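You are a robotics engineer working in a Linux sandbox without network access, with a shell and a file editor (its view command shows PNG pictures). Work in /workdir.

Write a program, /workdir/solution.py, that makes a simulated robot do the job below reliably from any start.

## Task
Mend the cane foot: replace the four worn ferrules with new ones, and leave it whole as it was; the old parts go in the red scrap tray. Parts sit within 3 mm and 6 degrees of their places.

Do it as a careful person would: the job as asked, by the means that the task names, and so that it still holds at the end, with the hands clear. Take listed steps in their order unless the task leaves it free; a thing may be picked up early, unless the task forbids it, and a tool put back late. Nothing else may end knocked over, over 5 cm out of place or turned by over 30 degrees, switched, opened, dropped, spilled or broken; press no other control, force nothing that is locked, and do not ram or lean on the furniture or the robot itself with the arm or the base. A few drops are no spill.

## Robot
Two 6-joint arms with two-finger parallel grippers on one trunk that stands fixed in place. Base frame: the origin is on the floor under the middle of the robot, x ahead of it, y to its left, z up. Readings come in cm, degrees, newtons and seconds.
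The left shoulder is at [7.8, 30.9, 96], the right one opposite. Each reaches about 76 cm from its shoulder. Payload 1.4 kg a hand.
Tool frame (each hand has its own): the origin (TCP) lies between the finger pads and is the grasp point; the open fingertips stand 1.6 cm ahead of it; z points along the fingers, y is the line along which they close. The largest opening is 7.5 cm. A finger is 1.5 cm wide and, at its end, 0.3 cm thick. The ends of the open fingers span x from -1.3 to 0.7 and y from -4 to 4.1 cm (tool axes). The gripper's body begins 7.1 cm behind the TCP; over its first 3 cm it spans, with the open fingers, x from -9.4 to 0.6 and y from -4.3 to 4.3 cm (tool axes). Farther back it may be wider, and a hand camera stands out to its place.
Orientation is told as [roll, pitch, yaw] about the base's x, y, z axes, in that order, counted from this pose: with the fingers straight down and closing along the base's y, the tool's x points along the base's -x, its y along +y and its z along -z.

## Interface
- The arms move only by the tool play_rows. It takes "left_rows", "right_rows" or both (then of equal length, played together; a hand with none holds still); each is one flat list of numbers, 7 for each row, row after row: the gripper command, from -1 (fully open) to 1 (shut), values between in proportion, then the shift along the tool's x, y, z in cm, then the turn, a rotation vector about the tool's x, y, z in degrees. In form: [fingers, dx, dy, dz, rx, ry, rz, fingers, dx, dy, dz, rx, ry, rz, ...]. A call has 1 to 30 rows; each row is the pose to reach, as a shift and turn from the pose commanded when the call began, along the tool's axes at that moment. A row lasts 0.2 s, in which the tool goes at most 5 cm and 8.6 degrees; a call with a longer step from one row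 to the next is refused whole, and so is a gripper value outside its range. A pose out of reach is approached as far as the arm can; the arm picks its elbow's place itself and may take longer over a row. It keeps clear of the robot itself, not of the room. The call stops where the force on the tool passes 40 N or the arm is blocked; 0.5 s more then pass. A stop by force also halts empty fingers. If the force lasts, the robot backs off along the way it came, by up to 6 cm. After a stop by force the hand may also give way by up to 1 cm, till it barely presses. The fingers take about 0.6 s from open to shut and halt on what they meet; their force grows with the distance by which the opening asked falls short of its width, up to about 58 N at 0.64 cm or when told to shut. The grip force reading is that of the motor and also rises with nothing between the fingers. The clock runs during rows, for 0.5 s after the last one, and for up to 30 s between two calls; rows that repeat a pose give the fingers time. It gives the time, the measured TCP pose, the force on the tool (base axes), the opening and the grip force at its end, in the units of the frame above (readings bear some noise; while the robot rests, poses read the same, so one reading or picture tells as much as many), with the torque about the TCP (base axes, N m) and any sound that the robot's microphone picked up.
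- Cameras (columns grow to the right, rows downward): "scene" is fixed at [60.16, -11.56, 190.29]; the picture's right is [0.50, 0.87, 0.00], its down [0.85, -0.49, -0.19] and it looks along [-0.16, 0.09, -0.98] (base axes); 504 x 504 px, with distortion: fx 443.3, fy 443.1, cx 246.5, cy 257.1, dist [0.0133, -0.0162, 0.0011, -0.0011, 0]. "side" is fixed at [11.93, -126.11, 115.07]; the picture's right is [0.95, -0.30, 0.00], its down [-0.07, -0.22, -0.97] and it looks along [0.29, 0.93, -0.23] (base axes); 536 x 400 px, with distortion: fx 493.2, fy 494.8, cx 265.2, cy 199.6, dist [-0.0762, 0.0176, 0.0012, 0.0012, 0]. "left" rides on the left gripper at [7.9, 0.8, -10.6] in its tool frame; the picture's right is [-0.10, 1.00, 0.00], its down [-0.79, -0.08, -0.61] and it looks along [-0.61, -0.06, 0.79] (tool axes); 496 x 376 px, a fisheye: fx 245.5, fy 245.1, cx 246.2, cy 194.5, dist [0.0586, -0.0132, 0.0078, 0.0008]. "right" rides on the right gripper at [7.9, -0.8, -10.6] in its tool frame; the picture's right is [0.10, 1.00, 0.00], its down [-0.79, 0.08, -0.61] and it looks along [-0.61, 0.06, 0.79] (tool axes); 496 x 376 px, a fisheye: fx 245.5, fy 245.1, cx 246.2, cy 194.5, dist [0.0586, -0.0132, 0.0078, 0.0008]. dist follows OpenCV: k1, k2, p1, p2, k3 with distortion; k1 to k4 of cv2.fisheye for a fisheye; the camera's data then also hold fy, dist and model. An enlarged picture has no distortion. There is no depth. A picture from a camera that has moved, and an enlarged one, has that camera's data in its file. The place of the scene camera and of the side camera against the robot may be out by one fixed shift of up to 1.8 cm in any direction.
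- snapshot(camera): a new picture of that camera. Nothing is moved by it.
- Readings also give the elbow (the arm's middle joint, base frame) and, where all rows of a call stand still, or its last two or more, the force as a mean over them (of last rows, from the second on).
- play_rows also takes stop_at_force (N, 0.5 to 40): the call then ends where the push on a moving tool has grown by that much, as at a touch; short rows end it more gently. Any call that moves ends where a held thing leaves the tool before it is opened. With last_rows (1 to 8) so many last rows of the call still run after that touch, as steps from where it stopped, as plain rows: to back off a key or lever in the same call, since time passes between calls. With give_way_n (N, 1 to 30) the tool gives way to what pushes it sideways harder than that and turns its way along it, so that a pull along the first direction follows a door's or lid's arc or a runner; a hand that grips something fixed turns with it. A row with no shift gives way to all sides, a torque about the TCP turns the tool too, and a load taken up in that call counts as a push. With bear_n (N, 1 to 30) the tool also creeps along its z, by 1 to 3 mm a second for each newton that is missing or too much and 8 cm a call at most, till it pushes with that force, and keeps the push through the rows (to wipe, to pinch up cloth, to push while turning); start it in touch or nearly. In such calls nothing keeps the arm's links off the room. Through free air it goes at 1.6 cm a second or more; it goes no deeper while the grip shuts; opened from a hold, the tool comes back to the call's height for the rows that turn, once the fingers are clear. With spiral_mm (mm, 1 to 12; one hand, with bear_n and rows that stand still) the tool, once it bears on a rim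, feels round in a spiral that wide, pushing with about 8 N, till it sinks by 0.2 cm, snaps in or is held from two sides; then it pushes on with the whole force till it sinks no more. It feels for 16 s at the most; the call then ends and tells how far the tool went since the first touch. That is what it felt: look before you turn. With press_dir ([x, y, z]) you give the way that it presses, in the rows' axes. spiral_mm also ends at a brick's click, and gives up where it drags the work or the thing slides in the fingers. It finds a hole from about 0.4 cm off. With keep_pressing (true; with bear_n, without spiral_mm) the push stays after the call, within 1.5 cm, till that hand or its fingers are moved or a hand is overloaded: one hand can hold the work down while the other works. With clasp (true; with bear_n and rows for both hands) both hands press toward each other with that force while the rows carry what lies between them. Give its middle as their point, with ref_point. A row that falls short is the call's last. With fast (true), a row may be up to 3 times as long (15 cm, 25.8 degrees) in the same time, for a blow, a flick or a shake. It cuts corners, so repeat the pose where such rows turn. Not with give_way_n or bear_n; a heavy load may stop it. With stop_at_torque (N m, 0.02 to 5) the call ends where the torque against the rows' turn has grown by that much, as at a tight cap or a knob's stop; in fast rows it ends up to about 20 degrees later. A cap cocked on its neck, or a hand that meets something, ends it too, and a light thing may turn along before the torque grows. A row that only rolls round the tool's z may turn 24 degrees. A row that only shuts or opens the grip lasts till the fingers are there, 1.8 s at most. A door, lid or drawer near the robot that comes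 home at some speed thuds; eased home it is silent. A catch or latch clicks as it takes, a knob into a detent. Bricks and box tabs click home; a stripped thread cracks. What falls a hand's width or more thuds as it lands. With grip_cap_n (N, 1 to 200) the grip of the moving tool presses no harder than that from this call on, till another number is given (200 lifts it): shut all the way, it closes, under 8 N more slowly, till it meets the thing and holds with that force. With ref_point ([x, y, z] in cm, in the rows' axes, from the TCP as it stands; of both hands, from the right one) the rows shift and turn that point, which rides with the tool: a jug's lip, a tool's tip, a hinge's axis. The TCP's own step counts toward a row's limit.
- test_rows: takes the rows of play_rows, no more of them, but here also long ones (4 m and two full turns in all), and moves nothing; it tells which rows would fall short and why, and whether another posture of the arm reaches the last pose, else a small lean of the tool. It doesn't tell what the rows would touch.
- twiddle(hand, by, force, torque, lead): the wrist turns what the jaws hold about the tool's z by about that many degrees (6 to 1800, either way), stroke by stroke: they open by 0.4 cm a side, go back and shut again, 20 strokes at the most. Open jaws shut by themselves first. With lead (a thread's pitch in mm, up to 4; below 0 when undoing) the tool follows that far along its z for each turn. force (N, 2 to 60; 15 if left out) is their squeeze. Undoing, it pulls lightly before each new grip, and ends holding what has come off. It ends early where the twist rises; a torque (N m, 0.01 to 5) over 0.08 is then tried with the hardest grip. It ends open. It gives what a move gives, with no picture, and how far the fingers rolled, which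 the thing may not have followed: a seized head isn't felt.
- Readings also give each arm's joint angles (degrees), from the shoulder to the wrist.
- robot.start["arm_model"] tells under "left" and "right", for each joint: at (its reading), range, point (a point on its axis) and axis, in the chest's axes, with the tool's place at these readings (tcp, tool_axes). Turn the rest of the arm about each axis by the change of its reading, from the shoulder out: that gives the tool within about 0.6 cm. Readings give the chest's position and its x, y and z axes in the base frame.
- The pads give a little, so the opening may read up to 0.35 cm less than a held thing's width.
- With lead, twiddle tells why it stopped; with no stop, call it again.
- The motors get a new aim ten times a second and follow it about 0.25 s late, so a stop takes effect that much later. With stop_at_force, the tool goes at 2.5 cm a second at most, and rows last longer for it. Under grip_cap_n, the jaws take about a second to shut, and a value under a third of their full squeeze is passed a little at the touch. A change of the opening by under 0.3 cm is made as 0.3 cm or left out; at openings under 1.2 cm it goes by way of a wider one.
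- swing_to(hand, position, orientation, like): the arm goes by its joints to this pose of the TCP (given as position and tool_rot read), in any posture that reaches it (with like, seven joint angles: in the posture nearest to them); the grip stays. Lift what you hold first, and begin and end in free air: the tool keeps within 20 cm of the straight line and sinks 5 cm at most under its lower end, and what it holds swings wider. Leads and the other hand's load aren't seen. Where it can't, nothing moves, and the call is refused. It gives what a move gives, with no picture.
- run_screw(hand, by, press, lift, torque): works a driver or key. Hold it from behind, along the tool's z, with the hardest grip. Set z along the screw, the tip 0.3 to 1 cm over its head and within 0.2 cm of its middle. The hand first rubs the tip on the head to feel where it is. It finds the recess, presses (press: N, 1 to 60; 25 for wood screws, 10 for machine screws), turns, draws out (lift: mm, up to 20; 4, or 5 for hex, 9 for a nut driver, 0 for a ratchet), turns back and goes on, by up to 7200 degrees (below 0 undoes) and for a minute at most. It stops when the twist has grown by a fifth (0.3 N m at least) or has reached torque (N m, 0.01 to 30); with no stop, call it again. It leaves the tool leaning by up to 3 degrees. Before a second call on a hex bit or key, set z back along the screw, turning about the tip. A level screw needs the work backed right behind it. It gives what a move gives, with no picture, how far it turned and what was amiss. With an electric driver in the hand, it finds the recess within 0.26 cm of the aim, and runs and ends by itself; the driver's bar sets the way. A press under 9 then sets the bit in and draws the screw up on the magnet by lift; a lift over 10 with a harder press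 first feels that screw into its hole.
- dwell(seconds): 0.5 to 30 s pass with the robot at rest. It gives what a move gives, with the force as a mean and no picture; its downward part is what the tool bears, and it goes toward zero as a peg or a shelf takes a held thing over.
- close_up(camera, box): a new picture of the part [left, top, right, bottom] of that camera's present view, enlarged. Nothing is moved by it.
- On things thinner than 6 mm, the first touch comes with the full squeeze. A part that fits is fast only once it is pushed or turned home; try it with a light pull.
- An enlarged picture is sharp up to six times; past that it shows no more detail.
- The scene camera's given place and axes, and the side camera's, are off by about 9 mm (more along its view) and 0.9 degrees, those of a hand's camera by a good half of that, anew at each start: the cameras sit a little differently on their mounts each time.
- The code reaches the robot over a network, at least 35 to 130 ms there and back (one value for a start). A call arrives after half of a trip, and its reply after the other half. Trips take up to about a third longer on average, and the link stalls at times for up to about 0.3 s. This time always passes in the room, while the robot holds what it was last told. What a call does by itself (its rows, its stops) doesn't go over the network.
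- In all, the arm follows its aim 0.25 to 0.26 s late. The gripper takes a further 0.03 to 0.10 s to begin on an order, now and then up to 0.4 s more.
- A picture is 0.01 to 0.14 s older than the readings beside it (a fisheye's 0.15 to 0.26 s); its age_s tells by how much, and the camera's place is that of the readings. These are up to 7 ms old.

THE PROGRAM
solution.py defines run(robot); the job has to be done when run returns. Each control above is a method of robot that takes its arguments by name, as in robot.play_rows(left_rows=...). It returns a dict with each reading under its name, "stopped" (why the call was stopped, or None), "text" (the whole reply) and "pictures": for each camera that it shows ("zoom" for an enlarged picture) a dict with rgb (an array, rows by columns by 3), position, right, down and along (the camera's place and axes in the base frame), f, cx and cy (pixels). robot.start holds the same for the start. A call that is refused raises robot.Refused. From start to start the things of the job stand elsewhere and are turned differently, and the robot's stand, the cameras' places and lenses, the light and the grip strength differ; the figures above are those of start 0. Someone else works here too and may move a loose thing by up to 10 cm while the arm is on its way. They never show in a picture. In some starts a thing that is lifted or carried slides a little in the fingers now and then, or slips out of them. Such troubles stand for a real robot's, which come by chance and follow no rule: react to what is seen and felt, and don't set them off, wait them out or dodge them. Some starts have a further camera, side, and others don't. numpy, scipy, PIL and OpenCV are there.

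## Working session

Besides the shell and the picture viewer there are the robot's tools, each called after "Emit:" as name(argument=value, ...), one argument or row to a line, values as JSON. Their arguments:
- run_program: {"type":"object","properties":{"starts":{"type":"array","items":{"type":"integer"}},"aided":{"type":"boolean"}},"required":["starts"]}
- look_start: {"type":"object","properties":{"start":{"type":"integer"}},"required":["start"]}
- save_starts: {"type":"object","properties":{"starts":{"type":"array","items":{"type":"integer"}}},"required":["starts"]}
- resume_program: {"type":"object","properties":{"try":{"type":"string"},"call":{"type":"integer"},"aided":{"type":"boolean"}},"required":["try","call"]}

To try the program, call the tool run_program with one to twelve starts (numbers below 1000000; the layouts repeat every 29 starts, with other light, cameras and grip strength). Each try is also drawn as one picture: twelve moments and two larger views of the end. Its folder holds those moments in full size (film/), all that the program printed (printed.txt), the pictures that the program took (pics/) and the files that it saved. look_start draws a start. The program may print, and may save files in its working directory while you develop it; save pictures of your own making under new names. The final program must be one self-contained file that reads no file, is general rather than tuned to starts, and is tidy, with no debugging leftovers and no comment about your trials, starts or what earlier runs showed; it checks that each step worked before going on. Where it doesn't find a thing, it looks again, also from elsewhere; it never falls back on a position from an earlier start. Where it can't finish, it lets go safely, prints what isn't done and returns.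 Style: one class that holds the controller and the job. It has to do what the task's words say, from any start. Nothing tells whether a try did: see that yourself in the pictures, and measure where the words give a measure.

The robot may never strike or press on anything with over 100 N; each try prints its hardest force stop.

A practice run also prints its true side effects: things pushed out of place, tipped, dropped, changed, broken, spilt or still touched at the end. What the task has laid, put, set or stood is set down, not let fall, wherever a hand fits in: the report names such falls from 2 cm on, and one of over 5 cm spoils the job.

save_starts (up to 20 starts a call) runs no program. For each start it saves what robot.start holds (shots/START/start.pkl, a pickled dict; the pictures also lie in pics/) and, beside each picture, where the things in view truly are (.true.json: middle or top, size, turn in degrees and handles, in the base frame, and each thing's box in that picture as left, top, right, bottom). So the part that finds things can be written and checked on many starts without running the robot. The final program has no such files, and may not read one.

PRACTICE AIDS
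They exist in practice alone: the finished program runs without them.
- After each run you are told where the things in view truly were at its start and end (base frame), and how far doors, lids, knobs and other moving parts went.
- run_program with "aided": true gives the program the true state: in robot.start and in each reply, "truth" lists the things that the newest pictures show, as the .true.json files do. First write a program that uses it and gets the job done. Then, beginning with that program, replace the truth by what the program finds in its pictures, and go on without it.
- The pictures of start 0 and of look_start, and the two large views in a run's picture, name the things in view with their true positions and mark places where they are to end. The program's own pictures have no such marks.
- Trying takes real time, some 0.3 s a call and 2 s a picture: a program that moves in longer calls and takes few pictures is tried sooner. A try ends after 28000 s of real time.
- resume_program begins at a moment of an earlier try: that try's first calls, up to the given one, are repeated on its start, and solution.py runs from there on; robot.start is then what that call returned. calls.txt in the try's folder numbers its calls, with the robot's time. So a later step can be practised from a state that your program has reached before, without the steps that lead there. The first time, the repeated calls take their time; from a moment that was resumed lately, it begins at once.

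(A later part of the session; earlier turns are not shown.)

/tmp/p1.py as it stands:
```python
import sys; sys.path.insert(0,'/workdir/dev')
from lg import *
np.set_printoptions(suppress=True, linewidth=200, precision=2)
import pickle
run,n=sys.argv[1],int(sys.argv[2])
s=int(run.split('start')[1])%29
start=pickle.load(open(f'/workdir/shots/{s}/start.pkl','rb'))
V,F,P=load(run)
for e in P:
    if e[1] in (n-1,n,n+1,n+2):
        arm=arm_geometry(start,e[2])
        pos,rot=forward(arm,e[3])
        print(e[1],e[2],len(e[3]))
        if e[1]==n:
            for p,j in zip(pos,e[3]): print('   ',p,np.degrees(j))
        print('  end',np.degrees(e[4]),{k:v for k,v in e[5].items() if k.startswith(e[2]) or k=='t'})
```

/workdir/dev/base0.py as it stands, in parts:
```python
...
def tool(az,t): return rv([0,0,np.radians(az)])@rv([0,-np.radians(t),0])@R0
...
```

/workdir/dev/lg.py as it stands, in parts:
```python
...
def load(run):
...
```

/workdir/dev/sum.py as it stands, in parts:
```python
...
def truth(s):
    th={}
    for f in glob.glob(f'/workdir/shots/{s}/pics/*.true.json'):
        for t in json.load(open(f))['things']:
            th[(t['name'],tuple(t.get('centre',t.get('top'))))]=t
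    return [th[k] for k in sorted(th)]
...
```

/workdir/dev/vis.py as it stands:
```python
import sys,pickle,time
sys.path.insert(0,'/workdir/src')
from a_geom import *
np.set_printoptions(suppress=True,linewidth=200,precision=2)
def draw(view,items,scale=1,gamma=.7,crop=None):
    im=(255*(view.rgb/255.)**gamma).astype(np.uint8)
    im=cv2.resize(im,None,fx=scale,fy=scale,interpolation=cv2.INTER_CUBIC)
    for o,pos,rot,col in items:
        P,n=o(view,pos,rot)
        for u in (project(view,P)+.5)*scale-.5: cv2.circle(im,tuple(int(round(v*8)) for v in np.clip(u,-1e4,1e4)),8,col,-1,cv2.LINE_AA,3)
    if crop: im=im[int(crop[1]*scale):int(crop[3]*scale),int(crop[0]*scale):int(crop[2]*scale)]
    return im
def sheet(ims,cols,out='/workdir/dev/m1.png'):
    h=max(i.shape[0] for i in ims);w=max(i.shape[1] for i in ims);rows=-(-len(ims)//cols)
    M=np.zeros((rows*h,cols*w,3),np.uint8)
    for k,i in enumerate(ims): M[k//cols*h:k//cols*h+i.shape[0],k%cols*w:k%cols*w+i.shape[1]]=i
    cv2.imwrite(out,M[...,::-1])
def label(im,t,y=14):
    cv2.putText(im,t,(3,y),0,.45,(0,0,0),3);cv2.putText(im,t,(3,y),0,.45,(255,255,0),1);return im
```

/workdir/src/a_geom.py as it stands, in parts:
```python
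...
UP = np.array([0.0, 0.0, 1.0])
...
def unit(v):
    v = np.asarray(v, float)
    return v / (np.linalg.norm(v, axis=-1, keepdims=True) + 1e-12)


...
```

```bash
cd /workdir; python /tmp/p1.py 014_start9 72 | tail -22 | cut -c1-420;  python /tmp/p1.py 014_start9 75 | cut -c1-420; ls runs/014_start9/film; sed -n 70,78p runs/014_start9/calls.txt
```

```text
72 left 19
    [ 23.28  45.68 102.65] [ 42.75 105.65 -93.37 -82.93  -1.15   1.6 ]
    [ 26.34  45.69 102.46] [ 38.45 100.96 -90.33 -81.04  -2.37   4.35]
    [ 29.53  45.27 102.03] [ 34.07  96.28 -87.43 -79.07  -3.67   6.99]
    [ 32.78  44.45 101.42] [ 29.69  91.6  -84.53 -77.1   -4.97   9.63]
    [ 36.01  43.21 100.64] [ 25.32  86.92 -81.63 -75.13  -6.27  12.28]
    [39.17 41.55 99.69] [ 20.94  82.24 -78.73 -73.16  -7.57  14.92]
    [42.21 39.46 98.56] [ 16.56  77.56 -75.82 -71.18  -8.87  17.56]
    [45.06 36.95 97.27] [ 12.18  72.88 -72.92 -69.21 -10.17  20.21]
    [47.64 34.07 95.82] [  7.83  68.22 -70.03 -67.25 -11.47  22.84]
    [49.86 30.93 94.26] [  3.6   63.7  -67.22 -65.34 -12.72  25.39]
    [51.69 27.58 92.61] [ -0.5   59.31 -64.5  -63.5  -13.94  27.87]
    [53.12 24.09 90.89] [ -4.49  55.05 -61.86 -61.7  -15.13  30.28]
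    [54.16 20.49 89.1 ] [ -8.38  50.89 -59.28 -59.95 -16.28  32.63]
    [54.81 16.83 87.26] [-12.18  46.83 -56.76 -58.24 -17.41  34.92]
    [55.08 13.15 85.37] [-15.9   42.85 -54.3  -56.56 -18.51  37.17]
    [54.98  9.47 83.43] [-19.55  38.94 -51.87 -54.92 -19.6   39.37]
    [54.63  6.57 81.86] [-22.42  35.87 -49.97 -53.62 -20.45  41.11]
    [54.37  5.13 81.07] [-23.85  34.34 -49.02 -52.98 -20.88  41.97]
    [54.37  5.13 81.07] [-23.85  34.34 -49.02 -52.98 -20.88  41.97]
  end [-24.35  36.33 -52.69 -52.65 -20.49  41.1 ] {'t': 113.2, 'left_position': [52.98, 5.32, 80.95], 'left_tool_rot': [-0.7, -29.0, -69.1], 'left_force': [-10.0, 4.4, 0.3], 'left_wrist_torque': [0.1, 0.07, 0.09], 'left_gripper_width': 7.51, 'left_finger_force': 0.1, 'left_joint angles': [24.3, 53.7, 0.0, 66.5, 38.8, 69.5, -41.1], 'left_elbow': [27.2, 20.41, 111.6], "left joints allow a turn about the tool's z of": [
75 left 6
    [53.74  5.5  80.01] [-23.75  34.22 -51.   -52.13 -20.93  42.02]
    [52.87  6.06 78.42] [-23.56  33.89 -53.81 -50.65 -21.02  42.13]
    [53.09  6.4  76.53] [-23.13  32.13 -55.04 -47.55 -21.1   42.63]
    [53.22  6.6  75.  ] [-22.87  30.55 -55.74 -45.16 -21.17  43.04]
    [53.29  6.69 74.23] [-22.75  29.71 -56.   -44.01 -21.2   43.24]
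    [53.29  6.69 74.23] [-22.75  29.71 -56.   -44.01 -21.2   43.24]
  end [-23.52  31.8  -57.18 -44.2  -21.07  42.2 ] {'t': 116.7, 'left_position': [52.89, 6.07, 75.49], 'left_tool_rot': [-1.0, -29.0, -69.3], 'left_force': [-4.5, 0.6, 0.8], 'left_wrist_torque': [-0.01, -0.11, 0.01], 'left_gripper_width': 4.79, 'left_finger_force': 0.2, 'left_joint angles': [23.5, 58.3, 0.0, 70.7, 30.6, 68.9, -42.2], 'left_elbow': [28.39, 20.19, 109.91]}
76 left 4
  end [-23.41  34.53 -53.92 -51.14 -21.16  42.27] {'t': 118.1, 'left_position': [52.86, 6.17, 78.9], 'left_tool_rot': [-1.8, -28.4, -68.9], 'left_force': [-0.9, -1.2, -3.0], 'left_wrist_torque': [-0.03, -0.04, 0.05], 'left_gripper_width': 4.79, 'left_finger_force': 0.1, 'left_joint angles': [23.4, 55.5, 0.0, 67.7, 37.4, 68.9, -42.2], 'left_elbow': [27.81, 20.59, 111.01], "left joints allow a turn about the tool's z o
77 left 19
  end [ 45.39 107.78 -94.83 -85.55   0.    -0.01] {'t': 122.5, 'left_position': [21.1, 45.3, 102.54], 'left_tool_rot': [0.0, -17.4, 45.4], 'left_force': [2.9, 1.6, 3.1], 'left_wrist_torque': [0.0, -0.07, -0.07], 'left_gripper_width': 4.79, 'left_finger_force': 0.1, 'left_joint angles': [-45.3, -17.8, 0.0, 108.6, 71.8, 90.0, 0.1], 'left_elbow': [1.7, 25.69, 121.11], "left joints allow a turn about the tool's z of": [1
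00_0s.png
01_31s.png
02_61s.png
03_94s.png
04_132s.png
05_198s.png
06_283s.png
07_377s.png
08_461s.png
09_533s.png
10_594s.png
11_623s.png
70 104.9 s close_up
71 105.7 s close_up
72 113.2 s play_rows
73 113.2 s close_up
74 116.0 s play_rows
75 116.7 s swing_to
76 118.1 s play_rows
77 122.5 s play_rows
78 122.6 s snapshot
```

View /workdir/runs/014_start9/film.png

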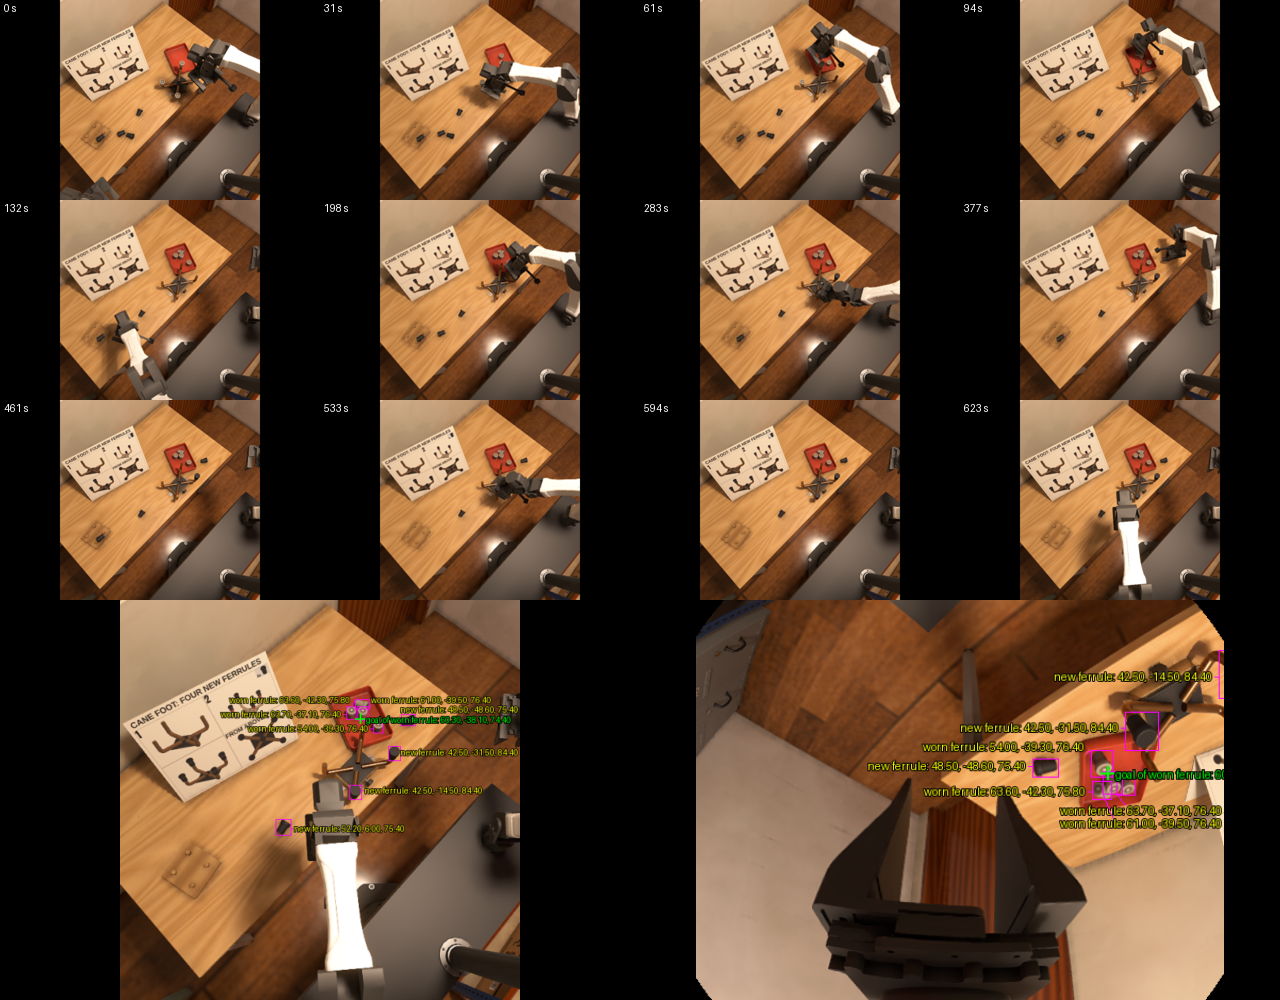

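```bash
cd /workdir; cat dev/sum.py | head -30; cat dev/s6.py; python - <<'E'
import sys; sys.path.insert(0,'/workdir/dev')
from lg import *
V,F,P=load('014_start9')
print(V[145].truth)
E
```

```text
import json,pickle,glob,numpy as np,sys
def truth(s):
    th={}
    for f in glob.glob(f'/workdir/shots/{s}/pics/*.true.json'):
        for t in json.load(open(f))['things']:
            th[(t['name'],tuple(t.get('centre',t.get('top'))))]=t
    return [th[k] for k in sorted(th)]
if __name__=='__main__':
  for s in range(int(sys.argv[1]),int(sys.argv[2])):
    d=pickle.load(open(f'shots/{s}/start.pkl','rb'))
    T=truth(s)
    w=[t for t in T if t['name']=='worn ferrule']
    print(s,'side' in d['pictures'],'cane',np.mean([t['centre'] for t in w],0).round(1),len(w),w[0]['yaw'],'tray',[(t['top'],t['yaw']) for t in T if t['name']=='red scrap tray'],'peg',[t['centre'][:2] for t in T if t['name']=='peg board'])
    print('     ',[(*t['centre'],t['tilt']) for t in T if t['name']=='new ferrule'], [t['name'] for t in T if t['name'] not in('new ferrule','worn ferrule','red scrap tray','scrap tray','peg board')])
from lg import *
np.set_printoptions(suppress=True,linewidth=220,precision=2)
V,F,P=load('010_start16')
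for n in(84,86,90,92,94,141,149,151,153,185,187,189,192,195,197,260,266,268,270):
    if n not in V: continue
    hs=[h for h in F if h.n==n and h.kind=='ferrule']
    if not hs: continue
    v=V[n];h=max(hs,key=lambda h:h.score);r=[p for p in P if p[1]<n][-1][5];w=r[v.camera+'_gripper_width']
    R=v.tool[1];y=R[:,1];k=np.interp(w,[2.75,2.94,3.08],[.91,.94,1]);S=np.eye(3)-(1-k)*np.outer(y,y)
    g=fit_outline(v,FERRULE_OUTLINE,h.pos,[S@h.rot],[.5,.2,.5],rad([1,5,1]),'black',frame=R)
    p=(g.pos-v.tool[0])@R;a=unit(g.axis)@R;d=PINCH-p;al=d@a
    print(n,w,'%.2f'%g.score,p,a,'along %.2f'%al,'perp',d-al*a)
[{'name': 'new ferrule', 'centre': [58.5, 32.3, 76.6], 'size': [3.2, 3.2, 4.0], 'yaw': -92.0, 'tilt': 82, 'foot_top_z': [74.8, 78.5]}, {'name': 'new ferrule', 'centre': [42.5, -31.5, 84.4], 'size': [3.2, 3.2, 4.0], 'yaw': -173.0, 'tilt': 0, 'foot_top_z': [82.4, 86.4]}, {'name': 'new ferrule', 'centre': [42.7, -14.6, 87.7], 'size': [3.2, 3.2, 4.0], 'yaw': -166.0, 'tilt': 1, 'foot_top_z': [85.7, 89.7]}, {'name': 'new ferrule', 'centre': [52.2, 6.0, 75.4], 'size': [3.2, 3.2, 4.0], 'yaw': -171.0, 'tilt': 82, 'foot_top_z': [73.3, 77.5]}, {'name': 'worn ferrule', 'centre': [54.0, -39.3, 76.4], 'size': [3.2, 3.2, 4.0], 'yaw': -97.0, 'tilt': 0, 'foot_top_z': [74.4, 78.4]}, {'name': 'worn ferrule', 'centre': [63.7, -37.1, 76.4], 'size': [3.2, 3.2, 4.0], 'yaw': -74.0, 'tilt': 0, 'foot_top_z': [74.4, 78.4]}, {'name': 'worn ferrule', 'centre': [61.0, -39.5, 76.4], 'size': [3.2, 3.2, 4.0], 'yaw': -89.0, 'tilt': 0, 'foot_top_z': [74.4, 78.4]}, {'name': 'worn ferrule', 'centre': [63.6, -42.3, 75.8], 'size': [3.2, 3.2, 4.0], 'yaw': -75.0, 'tilt': 82, 'foot_top_z': [73.7, 77.9]}, {'name': 'red scrap tray', 'top': [60.3, -38.1, 74.4], 'size': [14.0, 19.0], 'yaw': 65.0}, {'name': 'scrap tray',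 'centre': [60.3, -38.1, 75.7], 'size': [15.0, 20.0, 3.5], 'yaw': 65.0, 'tilt': 0, 'foot_top_z': [74.0, 77.5]}, {'name': 'cane leaflet', 'centre': [84.8, -0.9, 87.3], 'size': [42.0, 19.3, 26.5], 'yaw': -103.0, 'tilt': 0, 'foot_top_z': [74.0, 100.5]}]
```

```bash
cd /workdir; python dev/lg.py 5 300 014_start9 141 143 145 147 150 152 157 159 161 164 190 192 194 196 201 203; cat src/a_geom.py | sed -n 130,294p
```

```text
    return np.dstack([np.log(rgb.mean(axis=2)), np.log(rgb[..., 0] / rgb[..., 2])])


# ---------------------------------------------------------------- fitting outlines to pictures

def solid_outline(solid, count=130, floor=-np.inf):
    """An outline function for a turned solid: points on its silhouette, and outward normals in the picture.

    Whatever lies lower along the axis than floor is left out."""
    angles = np.linspace(0, 2 * np.pi, 96, endpoint=False)
    pieces = [np.concatenate([r * heading(angles) + s * UP for r, s in rings]) for rings in solid]

    def outline(view, pos, rot):
        hulls = []
        for piece in pieces:
            pixels = project(view, pos + piece @ rot.T)
            order = cv2.convexHull(pixels.astype(np.float32), returnPoints=False).ravel()
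            order = np.append(order, order[0])
            hulls.append((piece[order], pixels[order]))
        spacing = sum(np.linalg.norm(np.diff(p, axis=0), axis=1).sum() for _, p in hulls) / count
        points, normals = [], []
        for k, (corners, pixels) in enumerate(hulls):
            steps = np.diff(pixels, axis=0)
            run = np.r_[0, np.cumsum(np.linalg.norm(steps, axis=1))]
            at = np.arange(spacing / 2, run[-1], spacing)
            side = np.searchsorted(run, at) - 1
            part = ((at - run[side]) / (run[side + 1] - run[side]))[:, None]
            point = corners[side] + part * (corners[side + 1] - corners[side])
            pixel = pixels[side] + part * steps[side]
            normal = unit(steps[side, ::-1] * [1, -1])
            normal *= np.sign(np.sum(normal * (pixel - pixels.mean(axis=0)), axis=1))[:, None]
            keep = point[:, 2] > floor
            for _, other in hulls[:k] + hulls[k + 1:]:
                other = other.astype(np.float32)
                keep &= [cv2.pointPolygonTest(other, (float(u), float(v)), True) < -1 for u, v in pixel]
            points.append(point[keep])
            normals.append(normal[keep])
        return pos + np.concatenate(points) @ rot.T, np.concatenate(normals)

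    return outline


def joined_outline(*outlines):
    return lambda view, pos, rot: tuple(map(np.concatenate, zip(*(outline(view, pos, rot) for outline in outlines))))


def line_outline(lines, spacing=0.2):
    """An outline function for fixed polylines; outward is to the left of their way in the picture."""
    starts, ways = [], []
    for line in lines:
        for a, b in zip(line[:-1], line[1:]):
            count = max(1, round(np.linalg.norm(b - a) / spacing))
            starts += [a + (b - a) * (k + 0.5) / count for k in range(count)]
            ways += [unit(b - a)] * count
    starts, ways = np.array(starts), np.array(ways)

    def outline(view, pos, rot):
        points = pos + starts @ rot.T
        along = project(view, points + 0.01 * ways @ rot.T) - project(view, points)
        return points, unit(along[:, ::-1] * [1, -1])

    return outline


def edge_strength(view, pixels, normals, blur, shade):
    """How much the picture looks like the rim of a thing of that shade at each pixel, from about 0 to 1."""
    blur = 2 ** (round(2 * np.log2(blur)) / 2)
    if blur not in view.slopes:
        smooth = cv2.GaussianBlur(tones(view.rgb), (0, 0), blur) * np.float32(2.5 * blur / 8)
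        view.slopes[blur] = np.dstack([cv2.Sobel(smooth, -1, 1, 0), cv2.Sobel(smooth, -1, 0, 1)])
    slopes = sample(view.slopes[blur], pixels)
    nx, ny = normals[:, :1].astype(np.float32), normals[:, 1:].astype(np.float32)
    across = slopes[..., :2] * nx + slopes[..., 2:] * ny
    along = np.abs(slopes[..., :2] * ny - slopes[..., 2:] * nx)
    light, warm = across[..., 0], across[..., 1]
    if shade == "black":
        step = light + 1.5 * warm
    elif shade == "grey":
        step = np.abs(light) + np.maximum(2.5 * warm, -warm)
    else:
        step = 1.5 * np.abs(light) + 1.5 * np.abs(warm)
    return np.maximum(np.tanh((step - 0.7 * (along[..., 0] + along[..., 1])) / 0.6), -0.2)


def linearise(view, outline, pos, rot, basis):
    """The outline's visible pixels, their normals, how they move with each column of the basis, and their share."""
    points, normals = outline(view, pos, rot)
    pixels = project(view, points)
    seen = in_picture(view, pixels, 3) & (sample(view.hidden, pixels) < 0.5)
    points, normals, pixels = points[seen], normals[seen], pixels[seen]
    moves = basis[:3].T[:, None] + np.cross(basis[3:].T[:, None], points - pos)
    return pixels, normals, (project(view, points + 0.01 * moves) - pixels) / 0.01, seen.mean()


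def fit_outline(view, outline, pos, rots, spread, lean, shade, frame=np.eye(3), tries=3, flaw=lambda pos, rot: 0):
    """The pose near pos and one of the rots at which the outline best follows the picture's edges.

    spread (cm) and lean (radians) tell how unsure the given pose is along and about the frame's axes.
    The result's score is about 1 for a crisp, whole outline, less the flaw of that pose."""
    rng = np.random.default_rng(0)
    basis = block_diag(frame * spread, frame * lean)

    def posed(rot, z):
        change = basis @ z
        return pos + change[:3], turn(change[3:]) @ rot

    def search(rot, z, offsets, blur):
        pixels, normals, motion, _ = linearise(view, outline, *posed(rot, z), basis)
        if len(pixels) < 12:
            return z + offsets, np.full(len(offsets), -1.0), np.zeros((len(offsets), 2))
        some = slice(None, None, max(1, len(pixels) // 50))
        moved = (offsets @ motion[:, some].reshape(6, -1)).reshape(len(offsets), -1, 2)
        score = edge_strength(view, pixels[some] + moved, normals[some], blur, shade).mean(axis=1)
        return z + offsets, score - 0.006 * np.sum((z + offsets) ** 2, axis=1), moved.mean(axis=1)

    pixels, _, motion, _ = linearise(view, outline, pos, rots[0], basis)
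    best = Record(pos=pos, rot=rots[0], axis=rots[0][:, 2], score=0.0, rank=-1.0)
    if len(pixels) < 12:
        return best
    reach = np.sqrt(np.mean(np.sum(motion ** 2, axis=2), axis=1)) + 1e-6
    coarse = float(np.clip(reach.max() / 7, 1.5, np.ptp(pixels, axis=0).max() / 18 + 1.5))
    offsets = rng.normal(size=(max(1200, 7000 // len(rots)), 6)) * np.where(reach > 0.6 * reach.max(), 1.5, 0.9)
    zs, scores, shifts = map(np.concatenate, zip(*(search(rot, np.zeros(6), offsets, coarse) for rot in rots)))
    rots = np.repeat(rots, len(offsets), axis=0)
    for _ in range(tries):
        first = int(np.argmax(scores))
        z, rot, cloud = zs[first], rots[first], np.diag(np.minimum(1.0, 2.5 * coarse / reach))
        scores[(np.linalg.norm(shifts - shifts[first], axis=1) < 3 * coarse) & (rots[:, :, 2] @ rot[:, 2] > 0.8)] = -9
        for blur in np.geomspace(coarse, 1.4, 5):
            tried, score, _ = search(rot, z, rng.normal(size=(500, len(cloud))) @ cloud, blur)
            elite = tried[np.argsort(-score)[:25]]
            z = elite[:8].mean(axis=0)
            cloud = np.vstack([(elite - z) / 4, np.diag(np.minimum(0.3, 0.3 * blur / reach))])
        for width in (4.0, 3.0, 2.0, 2.0):
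            z = z + snap_to_edges(view, *linearise(view, outline, *posed(rot, z), basis)[:3], z, width, shade)
        place, rot = posed(rot, z)
        pixels, normals, _, seen = linearise(view, outline, place, rot, basis)
        if len(pixels) >= 12:
            score = float(edge_strength(view, pixels, normals, 1.4, shade).mean()) * min(1.0, seen / 0.45)
            score -= flaw(place, rot)
            if score - 0.004 * z @ z > best.rank:
                best = Record(pos=place, rot=rot, axis=unit(rot[:, 2]), score=score, rank=score - 0.004 * z @ z)
    return best


def snap_to_edges(view, pixels, normals, motion, z, width, shade):
    """One least-squares step that lays the outline on the nearest edges, to a fraction of a pixel."""
    if len(pixels) < 12:
        return np.zeros(6)
    offsets = np.arange(-width - 1, width + 1.01, 0.5)
    line = pixels + offsets[:, None, None] * normals
    smooth = cv2.GaussianBlur(view.rgb.astype(np.float32), (0, 0), 1.0)
    slope = np.linalg.norm(sample(smooth, line + 0.5 * normals) - sample(smooth, line - 0.5 * normals), axis=2)
    peak = np.argmax(slope[1:-1] * np.exp(-0.5 * (offsets[1:-1, None] / width) ** 2), axis=0) + 1
    column = np.arange(len(pixels))
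    before, top, after = (slope[peak + k, column] for k in (-1, 0, 1))
    found = offsets[peak] + 0.5 * np.clip((after - before) / (2 * (2 * top - before - after) + 1e-6), -1, 1)
    trust = np.clip(edge_strength(view, line[peak, column], normals, 1.4, shade), 0, 1) * 40 / len(pixels)
    trust *= top >= np.maximum(before, after) - 0.5
    slopes = np.sum(motion * normals, axis=2).T
    step = np.zeros(6)
    for scale in (width, width / 2, width / 3, width / 3):
        weight = 4 * trust / (1 + ((found - slopes @ step) / scale) ** 2) ** 2
        step = np.linalg.solve(slopes.T * weight @ slopes + np.eye(6), slopes.T @ (weight * found) - z)
    return step
```

View /workdir/dev/m1.png

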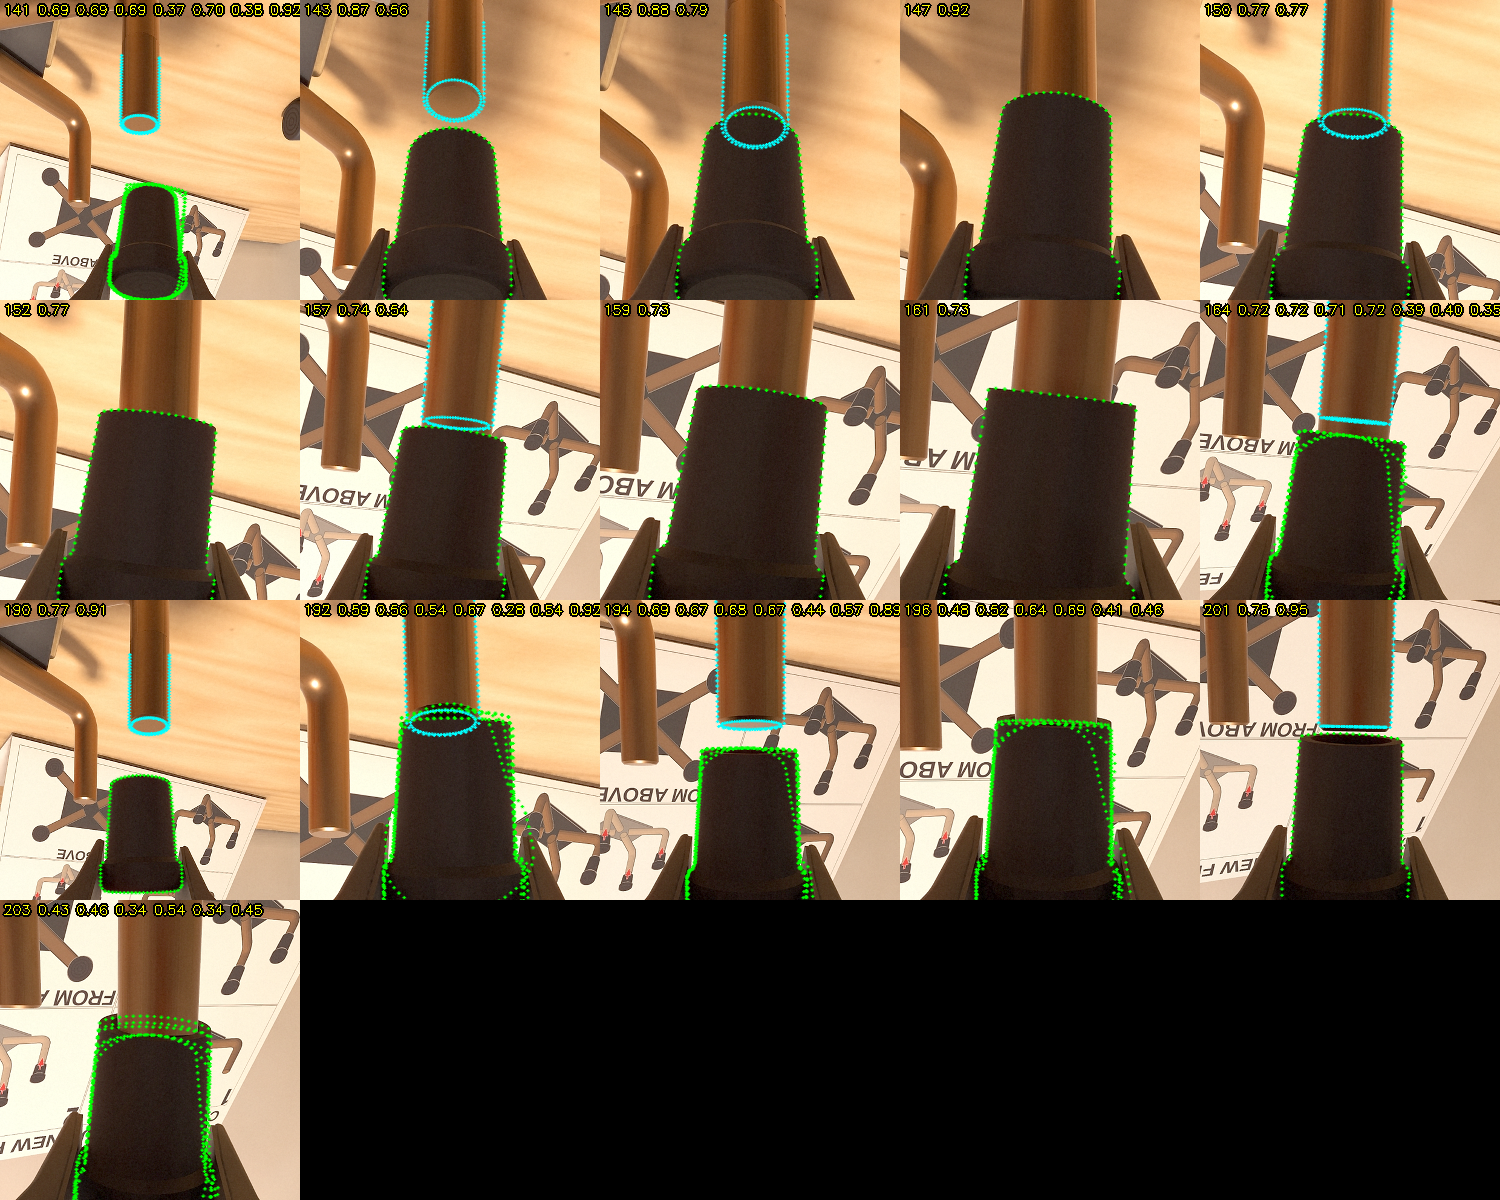

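```bash
cd /workdir; cat > dev/po.py <<'E'
# put_on story against the truth: python dev/po.py RUN_startS ...
from lg import *
from sum import truth
np.set_printoptions(suppress=True,linewidth=220,precision=2,sign=' ')
for run in sys.argv[1:]:
    V,F,P=load(run); s=int(run.split('start')[1])%29
    legs=np.array([t['centre'] for t in truth(s) if t['name']=='worn ferrule'])
    print('==',run); rod=None
    for n,v in V.items():
        hs=[h for h in F if h.n==n and h.kind=='ferrule' and h.args.get('frame') is not None]
        if not hs or not v.truth: continue
        h=hs[0]
        for g in hs[1:]:
            if g.score>h.score+.05: h=g
        rs=[r for r in F if r.n==n and r.kind=='rod']
        if rs: rod=rs[0]
        ts=[t for t in v.truth if t['name']=='new ferrule' and np.linalg.norm(np.array(t['centre'])-h.pos)<3]
        if not ts or rod is None: continue
        t=ts[0];c=np.array(t['centre']);leg=legs[np.argmin(np.linalg.norm(legs-c,axis=1))]+[0,0,.8]
        R=v.tool[1];fw=unit(R[:,2]*[1,1,0]);B=np.array([fw,np.cross(UP,fw),UP])
        r=[p for p in P if p[1]<n][-1][5]
        print(n,'rod' if rs else '   ','tilt %2.0f'%np.degrees(np.arcsin(-R[2,0])),'w',r[v.camera+'_gripper_width'],'sc %.2f %.2f'%(h.score,rod.score),'| seen centre',B@(h.pos-rod.pos),'axis',B@h.axis,'rodax',(B@rod.axis)[:2],'| true',B@(c-leg),'tilt',t['tilt'],'yaw',t['yaw'],'| err',B@(h.pos-rod.pos-c+leg))
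E
python dev/po.py 014_start9
```

```text
== 014_start9
99 rod tilt 50 w 2.92 sc 0.93 0.72 | seen centre [ 0.16  0.8   4.77] axis [-0.02 -0.04  1.  ] rodax [-0.01  0.06] | true [ 0.32  0.55  4.8 ] tilt 7 yaw -175.0 | err [-0.16  0.24 -0.03]
101 rod tilt 49 w 2.92 sc 0.91 0.77 | seen centre [ 0.42 -0.06  2.58] axis [ 0.04  0.03  1.  ] rodax [-0.01  0.07] | true [ 0.44 -0.23  2.6 ] tilt 5 yaw -177.0 | err [-0.02  0.18 -0.02]
103 rod tilt 52 w 2.92 sc 0.91 0.82 | seen centre [ 0.08 -0.01  2.48] axis [-0.01  0.05  1.  ] rodax [-0.01  0.07] | true [ 0.09 -0.18  2.5 ] tilt 1 yaw -177.0 | err [-0.01  0.17 -0.02]
105 rod tilt 52 w 2.92 sc 0.89 0.80 | seen centre [ 0.01  0.39  2.34] axis [-0.02  0.06  1.  ] rodax [-0.04  0.06] | true [-0.04  0.31  2.4 ] tilt 1 yaw -176.0 | err [ 0.05  0.07 -0.06]
107 rod tilt 52 w 2.92 sc 0.91 0.81 | seen centre [-0.15  0.14  2.41] axis [-0.01  0.06  1.  ] rodax [-0.03  0.06] | true [-0.22 -0.    2.5 ] tilt 1 yaw -176.0 | err [ 0.08  0.14 -0.09]
109     tilt 53 w 3.09 sc 0.91 0.81 | seen centre [ 0.2   0.11  1.37] axis [ 0.02  0.06  1.  ] rodax [-0.03  0.06] | true [ 0.13 -0.04  1.5 ] tilt 3 yaw -177.0 | err [ 0.06  0.15 -0.13]
111     tilt 54 w 3.16 sc 0.92 0.81 | seen centre [ 0.22  0.11  0.79] axis [ 0.06  0.06  1.  ] rodax [-0.03  0.06] | true [ 0.13 -0.04  0.9 ] tilt 5 yaw -177.0 | err [ 0.08  0.16 -0.11]
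141 rod tilt 50 w 2.92 sc 0.69 0.92 | seen centre [-0.02  0.71  4.94] axis [-0.31  0.02  0.95] rodax [-0.02  0.06] | true [ 0.43  0.47  4.8 ] tilt 19 yaw -165.0 | err [-0.45  0.24  0.14]
143 rod tilt 32 w 2.92 sc 0.87 0.56 | seen centre [ 0.2   0.11  3.57] axis [-0.07  0.02  1.  ] rodax [-0.09  0.03] | true [ 0.32 -0.02  3.5 ] tilt 2 yaw -166.0 | err [-0.11  0.13  0.07]
145 rod tilt 30 w 2.92 sc 0.88 0.79 | seen centre [-0.   -0.02  2.52] axis [-0.04  0.02  1.  ] rodax [-0.04  0.03] | true [ 0.15 -0.17  2.5 ] tilt 1 yaw -166.0 | err [-0.15  0.15  0.02]
147     tilt 32 w 2.92 sc 0.92 0.79 | seen centre [ 0.43 -0.05  1.71] axis [ 0.19 -0.01  0.98] rodax [-0.04  0.03] | true [ 0.59 -0.13  1.7 ] tilt 14 yaw -166.0 | err [-0.17  0.09  0.01]
150 rod tilt 45 w 2.92 sc 0.77 0.77 | seen centre [-0.02  0.05  2.32] axis [-0.03  0.02  1.  ] rodax [-0.04  0.06] | true [ 0.09 -0.03  2.  ] tilt 2 yaw -165.0 | err [-0.11  0.08  0.32]
152     tilt 46 w 3.09 sc 0.77 0.77 | seen centre [ 0.46  0.01  1.81] axis [ 0.22 -0.    0.98] rodax [-0.04  0.06] | true [ 0.47 -0.17  1.5 ] tilt 15 yaw -166.0 | err [-0.01  0.18  0.31]
155 rod tilt 61 w 3.09 sc 0.79 0.54 | seen centre [ 0.14  0.05  2.31] axis [-0.02  0.02  1.  ] rodax [-0.04  0.08] | true [ 0.06 -0.13  1.7 ] tilt 3 yaw -165.0 | err [ 0.08  0.18  0.61]
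157 rod tilt 62 w 3.09 sc 0.74 0.54 | seen centre [ 0.02  0.08  2.32] axis [-0.07  0.04  1.  ] rodax [-0.04  0.08] | true [-0.03 -0.09  1.7 ] tilt 3 yaw -165.0 | err [ 0.05  0.17  0.62]
159     tilt 62 w 3.09 sc 0.73 0.54 | seen centre [ 0.06  0.13  1.16] axis [-0.05  0.03  1.  ] rodax [-0.04  0.08] | true [-0.03 -0.09  0.6 ] tilt 3 yaw -165.0 | err [ 0.09  0.23  0.56]
161     tilt 64 w 3.13 sc 0.73 0.54 | seen centre [ 0.06  0.19  1.02] axis [ 0.01  0.06  1.  ] rodax [-0.04  0.08] | true [ 0.09 -0.03  0.5 ] tilt 3 yaw -166.0 | err [-0.03  0.23  0.52]
164 rod tilt 67 w 3.13 sc 0.72 0.35 | seen centre [ 0.12  0.14  2.35] axis [-0.01  0.06  1.  ] rodax [-0.02  0.08] | true [-0.03 -0.09  1.7 ] tilt 1 yaw -167.0 | err [ 0.15  0.23  0.65]
190 rod tilt 51 w 2.96 sc 0.77 0.91 | seen centre [-0.71 -0.01  4.62] axis [-0.06  0.08  0.99] rodax [-0.02  0.07] | true [-0.43 -0.26  4.6 ] tilt 5 yaw 152.0 | err [-0.28  0.25  0.02]
192 rod tilt 48 w 2.96 sc 0.67 0.92 | seen centre [-0.24  0.32  2.2 ] axis [ 0.24  0.02  0.97] rodax [-0.03  0.07] | true [-0.14  0.18  2.3 ] tilt 17 yaw 154.0 | err [-0.1   0.14 -0.1 ]
194 rod tilt 63 w 2.96 sc 0.69 0.89 | seen centre [ 0.05  0.13  2.59] axis [ 0.02  0.06  1.  ] rodax [-0.03  0.08] | true [ 0.05 -0.13  2.6 ] tilt 9 yaw 156.0 | err [-0.01  0.26 -0.01]
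196     tilt 64 w 2.96 sc 0.64 0.89 | seen centre [ 0.13  0.13  1.84] axis [-0.02  0.05  1.  ] rodax [-0.03  0.08] | true [ 0.5  -0.11  1.7 ] tilt 11 yaw 156.0 | err [-0.36  0.24  0.14]
199 rod tilt 64 w 2.96 sc 0.55 0.89 | seen centre [ 0.45 -0.08  2.16] axis [ 0.07  0.05  1.  ] rodax [-0.11  0.08] | true [ 0.33 -0.25  2.2 ] tilt 11 yaw 156.0 | err [ 0.12  0.18 -0.04]
201 rod tilt 70 w 2.96 sc 0.75 0.95 | seen centre [ 0.02  0.09  2.26] axis [ 0.03  0.07  1.  ] rodax [-0.05  0.09] | true [-0.04 -0.09  2.2 ] tilt 5 yaw 157.0 | err [ 0.06  0.18  0.06]
203     tilt 72 w 2.96 sc 0.54 0.95 | seen centre [ 0.12  0.08  2.3 ] axis [ 0.19  0.05  0.98] rodax [-0.05  0.09] | true [ 0.46 -0.2   1.7 ] tilt 10 yaw 157.0 | err [-0.33  0.28  0.6 ]
230 rod tilt 50 w 2.92 sc 0.74 0.91 | seen centre [-0.3  -0.12  4.52] axis [-0.04  0.05  1.  ] rodax [-0.03  0.07] | true [ 0.07 -0.35  4.4 ] tilt 5 yaw 123.0 | err [-0.37  0.23  0.12]
232 rod tilt 49 w 2.92 sc 0.70 0.93 | seen centre [ 0.08  0.1   2.39] axis [ 0.06  0.05  1.  ] rodax [ 0.    0.07] | true [ 0.18 -0.08  2.2 ] tilt 6 yaw 124.0 | err [-0.1   0.18  0.19]
234     tilt 51 w 3.09 sc 0.80 0.93 | seen centre [ 0.47  0.03  1.75] axis [ 0.22  0.02  0.98] rodax [ 0.    0.07] | true [ 0.59 -0.15  1.6 ] tilt 16 yaw 124.0 | err [-0.12  0.18  0.15]
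237 rod tilt 63 w 3.09 sc 0.73 0.37 | seen centre [ 0.22  0.16  2.21] axis [ 0.    0.05  1.  ] rodax [-0.02  0.08] | true [ 0.18 -0.08  1.8 ] tilt 3 yaw 125.0 | err [ 0.04  0.23  0.41]
282 rod tilt 50 w 3.06 sc 0.75 0.91 | seen centre [-0.29  0.59  4.66] axis [-0.11  0.09  0.99] rodax [-0.03  0.06] | true [-0.1   0.26  4.8 ] tilt 6 yaw 161.0 | err [-0.19  0.32 -0.14]
284 rod tilt 44 w 3.06 sc 0.75 0.82 | seen centre [ 0.66  0.21  2.91] axis [ 0.14  0.05  0.99] rodax [-0.02  0.06] | true [ 0.31 -0.04  3.1 ] tilt 11 yaw 159.0 | err [ 0.34  0.25 -0.19]
286 rod tilt 53 w 3.13 sc 0.78 0.89 | seen centre [-0.27  0.11  2.5 ] axis [-0.01  0.06  1.  ] rodax [-0.03  0.07] | true [-0.27 -0.09  2.5 ] tilt 2 yaw 161.0 | err [-0.01  0.2  -0.  ]
288 rod tilt 54 w 3.13 sc 0.82 0.88 | seen centre [-0.03  0.04  2.37] axis [-0.02  0.06  1.  ] rodax [-0.04  0.07] | true [-0.09 -0.18  2.4 ] tilt 2 yaw 160.0 | err [ 0.06  0.22 -0.03]
290     tilt 55 w 3.13 sc 0.77 0.88 | seen centre [ 0.22  0.04  1.69] axis [ 0.04  0.04  1.  ] rodax [-0.04  0.07] | true [ 0.18 -0.09  1.7 ] tilt 5 yaw 161.0 | err [ 0.04  0.13 -0.01]
293 rod tilt 58 w 3.13 sc 0.73 0.91 | seen centre [ 0.13  0.1   2.41] axis [-0.03  0.06  1.  ] rodax [-0.03  0.08] | true [ 0.18 -0.09  2.4 ] tilt 1 yaw 161.0 | err [-0.05  0.19  0.01]
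295 rod tilt 59 w 3.13 sc 0.74 0.90 | seen centre [ 0.09  0.17  2.59] axis [-0.03  0.07  1.  ] rodax [-0.03  0.08] | true [ 0.09 -0.04  2.6 ] tilt 1 yaw 162.0 | err [-0.    0.22 -0.01]
297     tilt 58 w 3.13 sc 0.76 0.90 | seen centre [-0.02  0.21  0.98] axis [-0.03  0.06  1.  ] rodax [-0.03  0.08] | true [ 0.  0.  1.] tilt 1 yaw 162.0 | err [-0.02  0.21 -0.02]
299     tilt 58 w 3.13 sc 0.73 0.90 | seen centre [-0.03  0.21  0.2 ] axis [-0.01  0.06  1.  ] rodax [-0.03  0.08] | true [ 0.   0.   0.3] tilt 2 yaw 162.0 | err [-0.03  0.21 -0.1 ]
```

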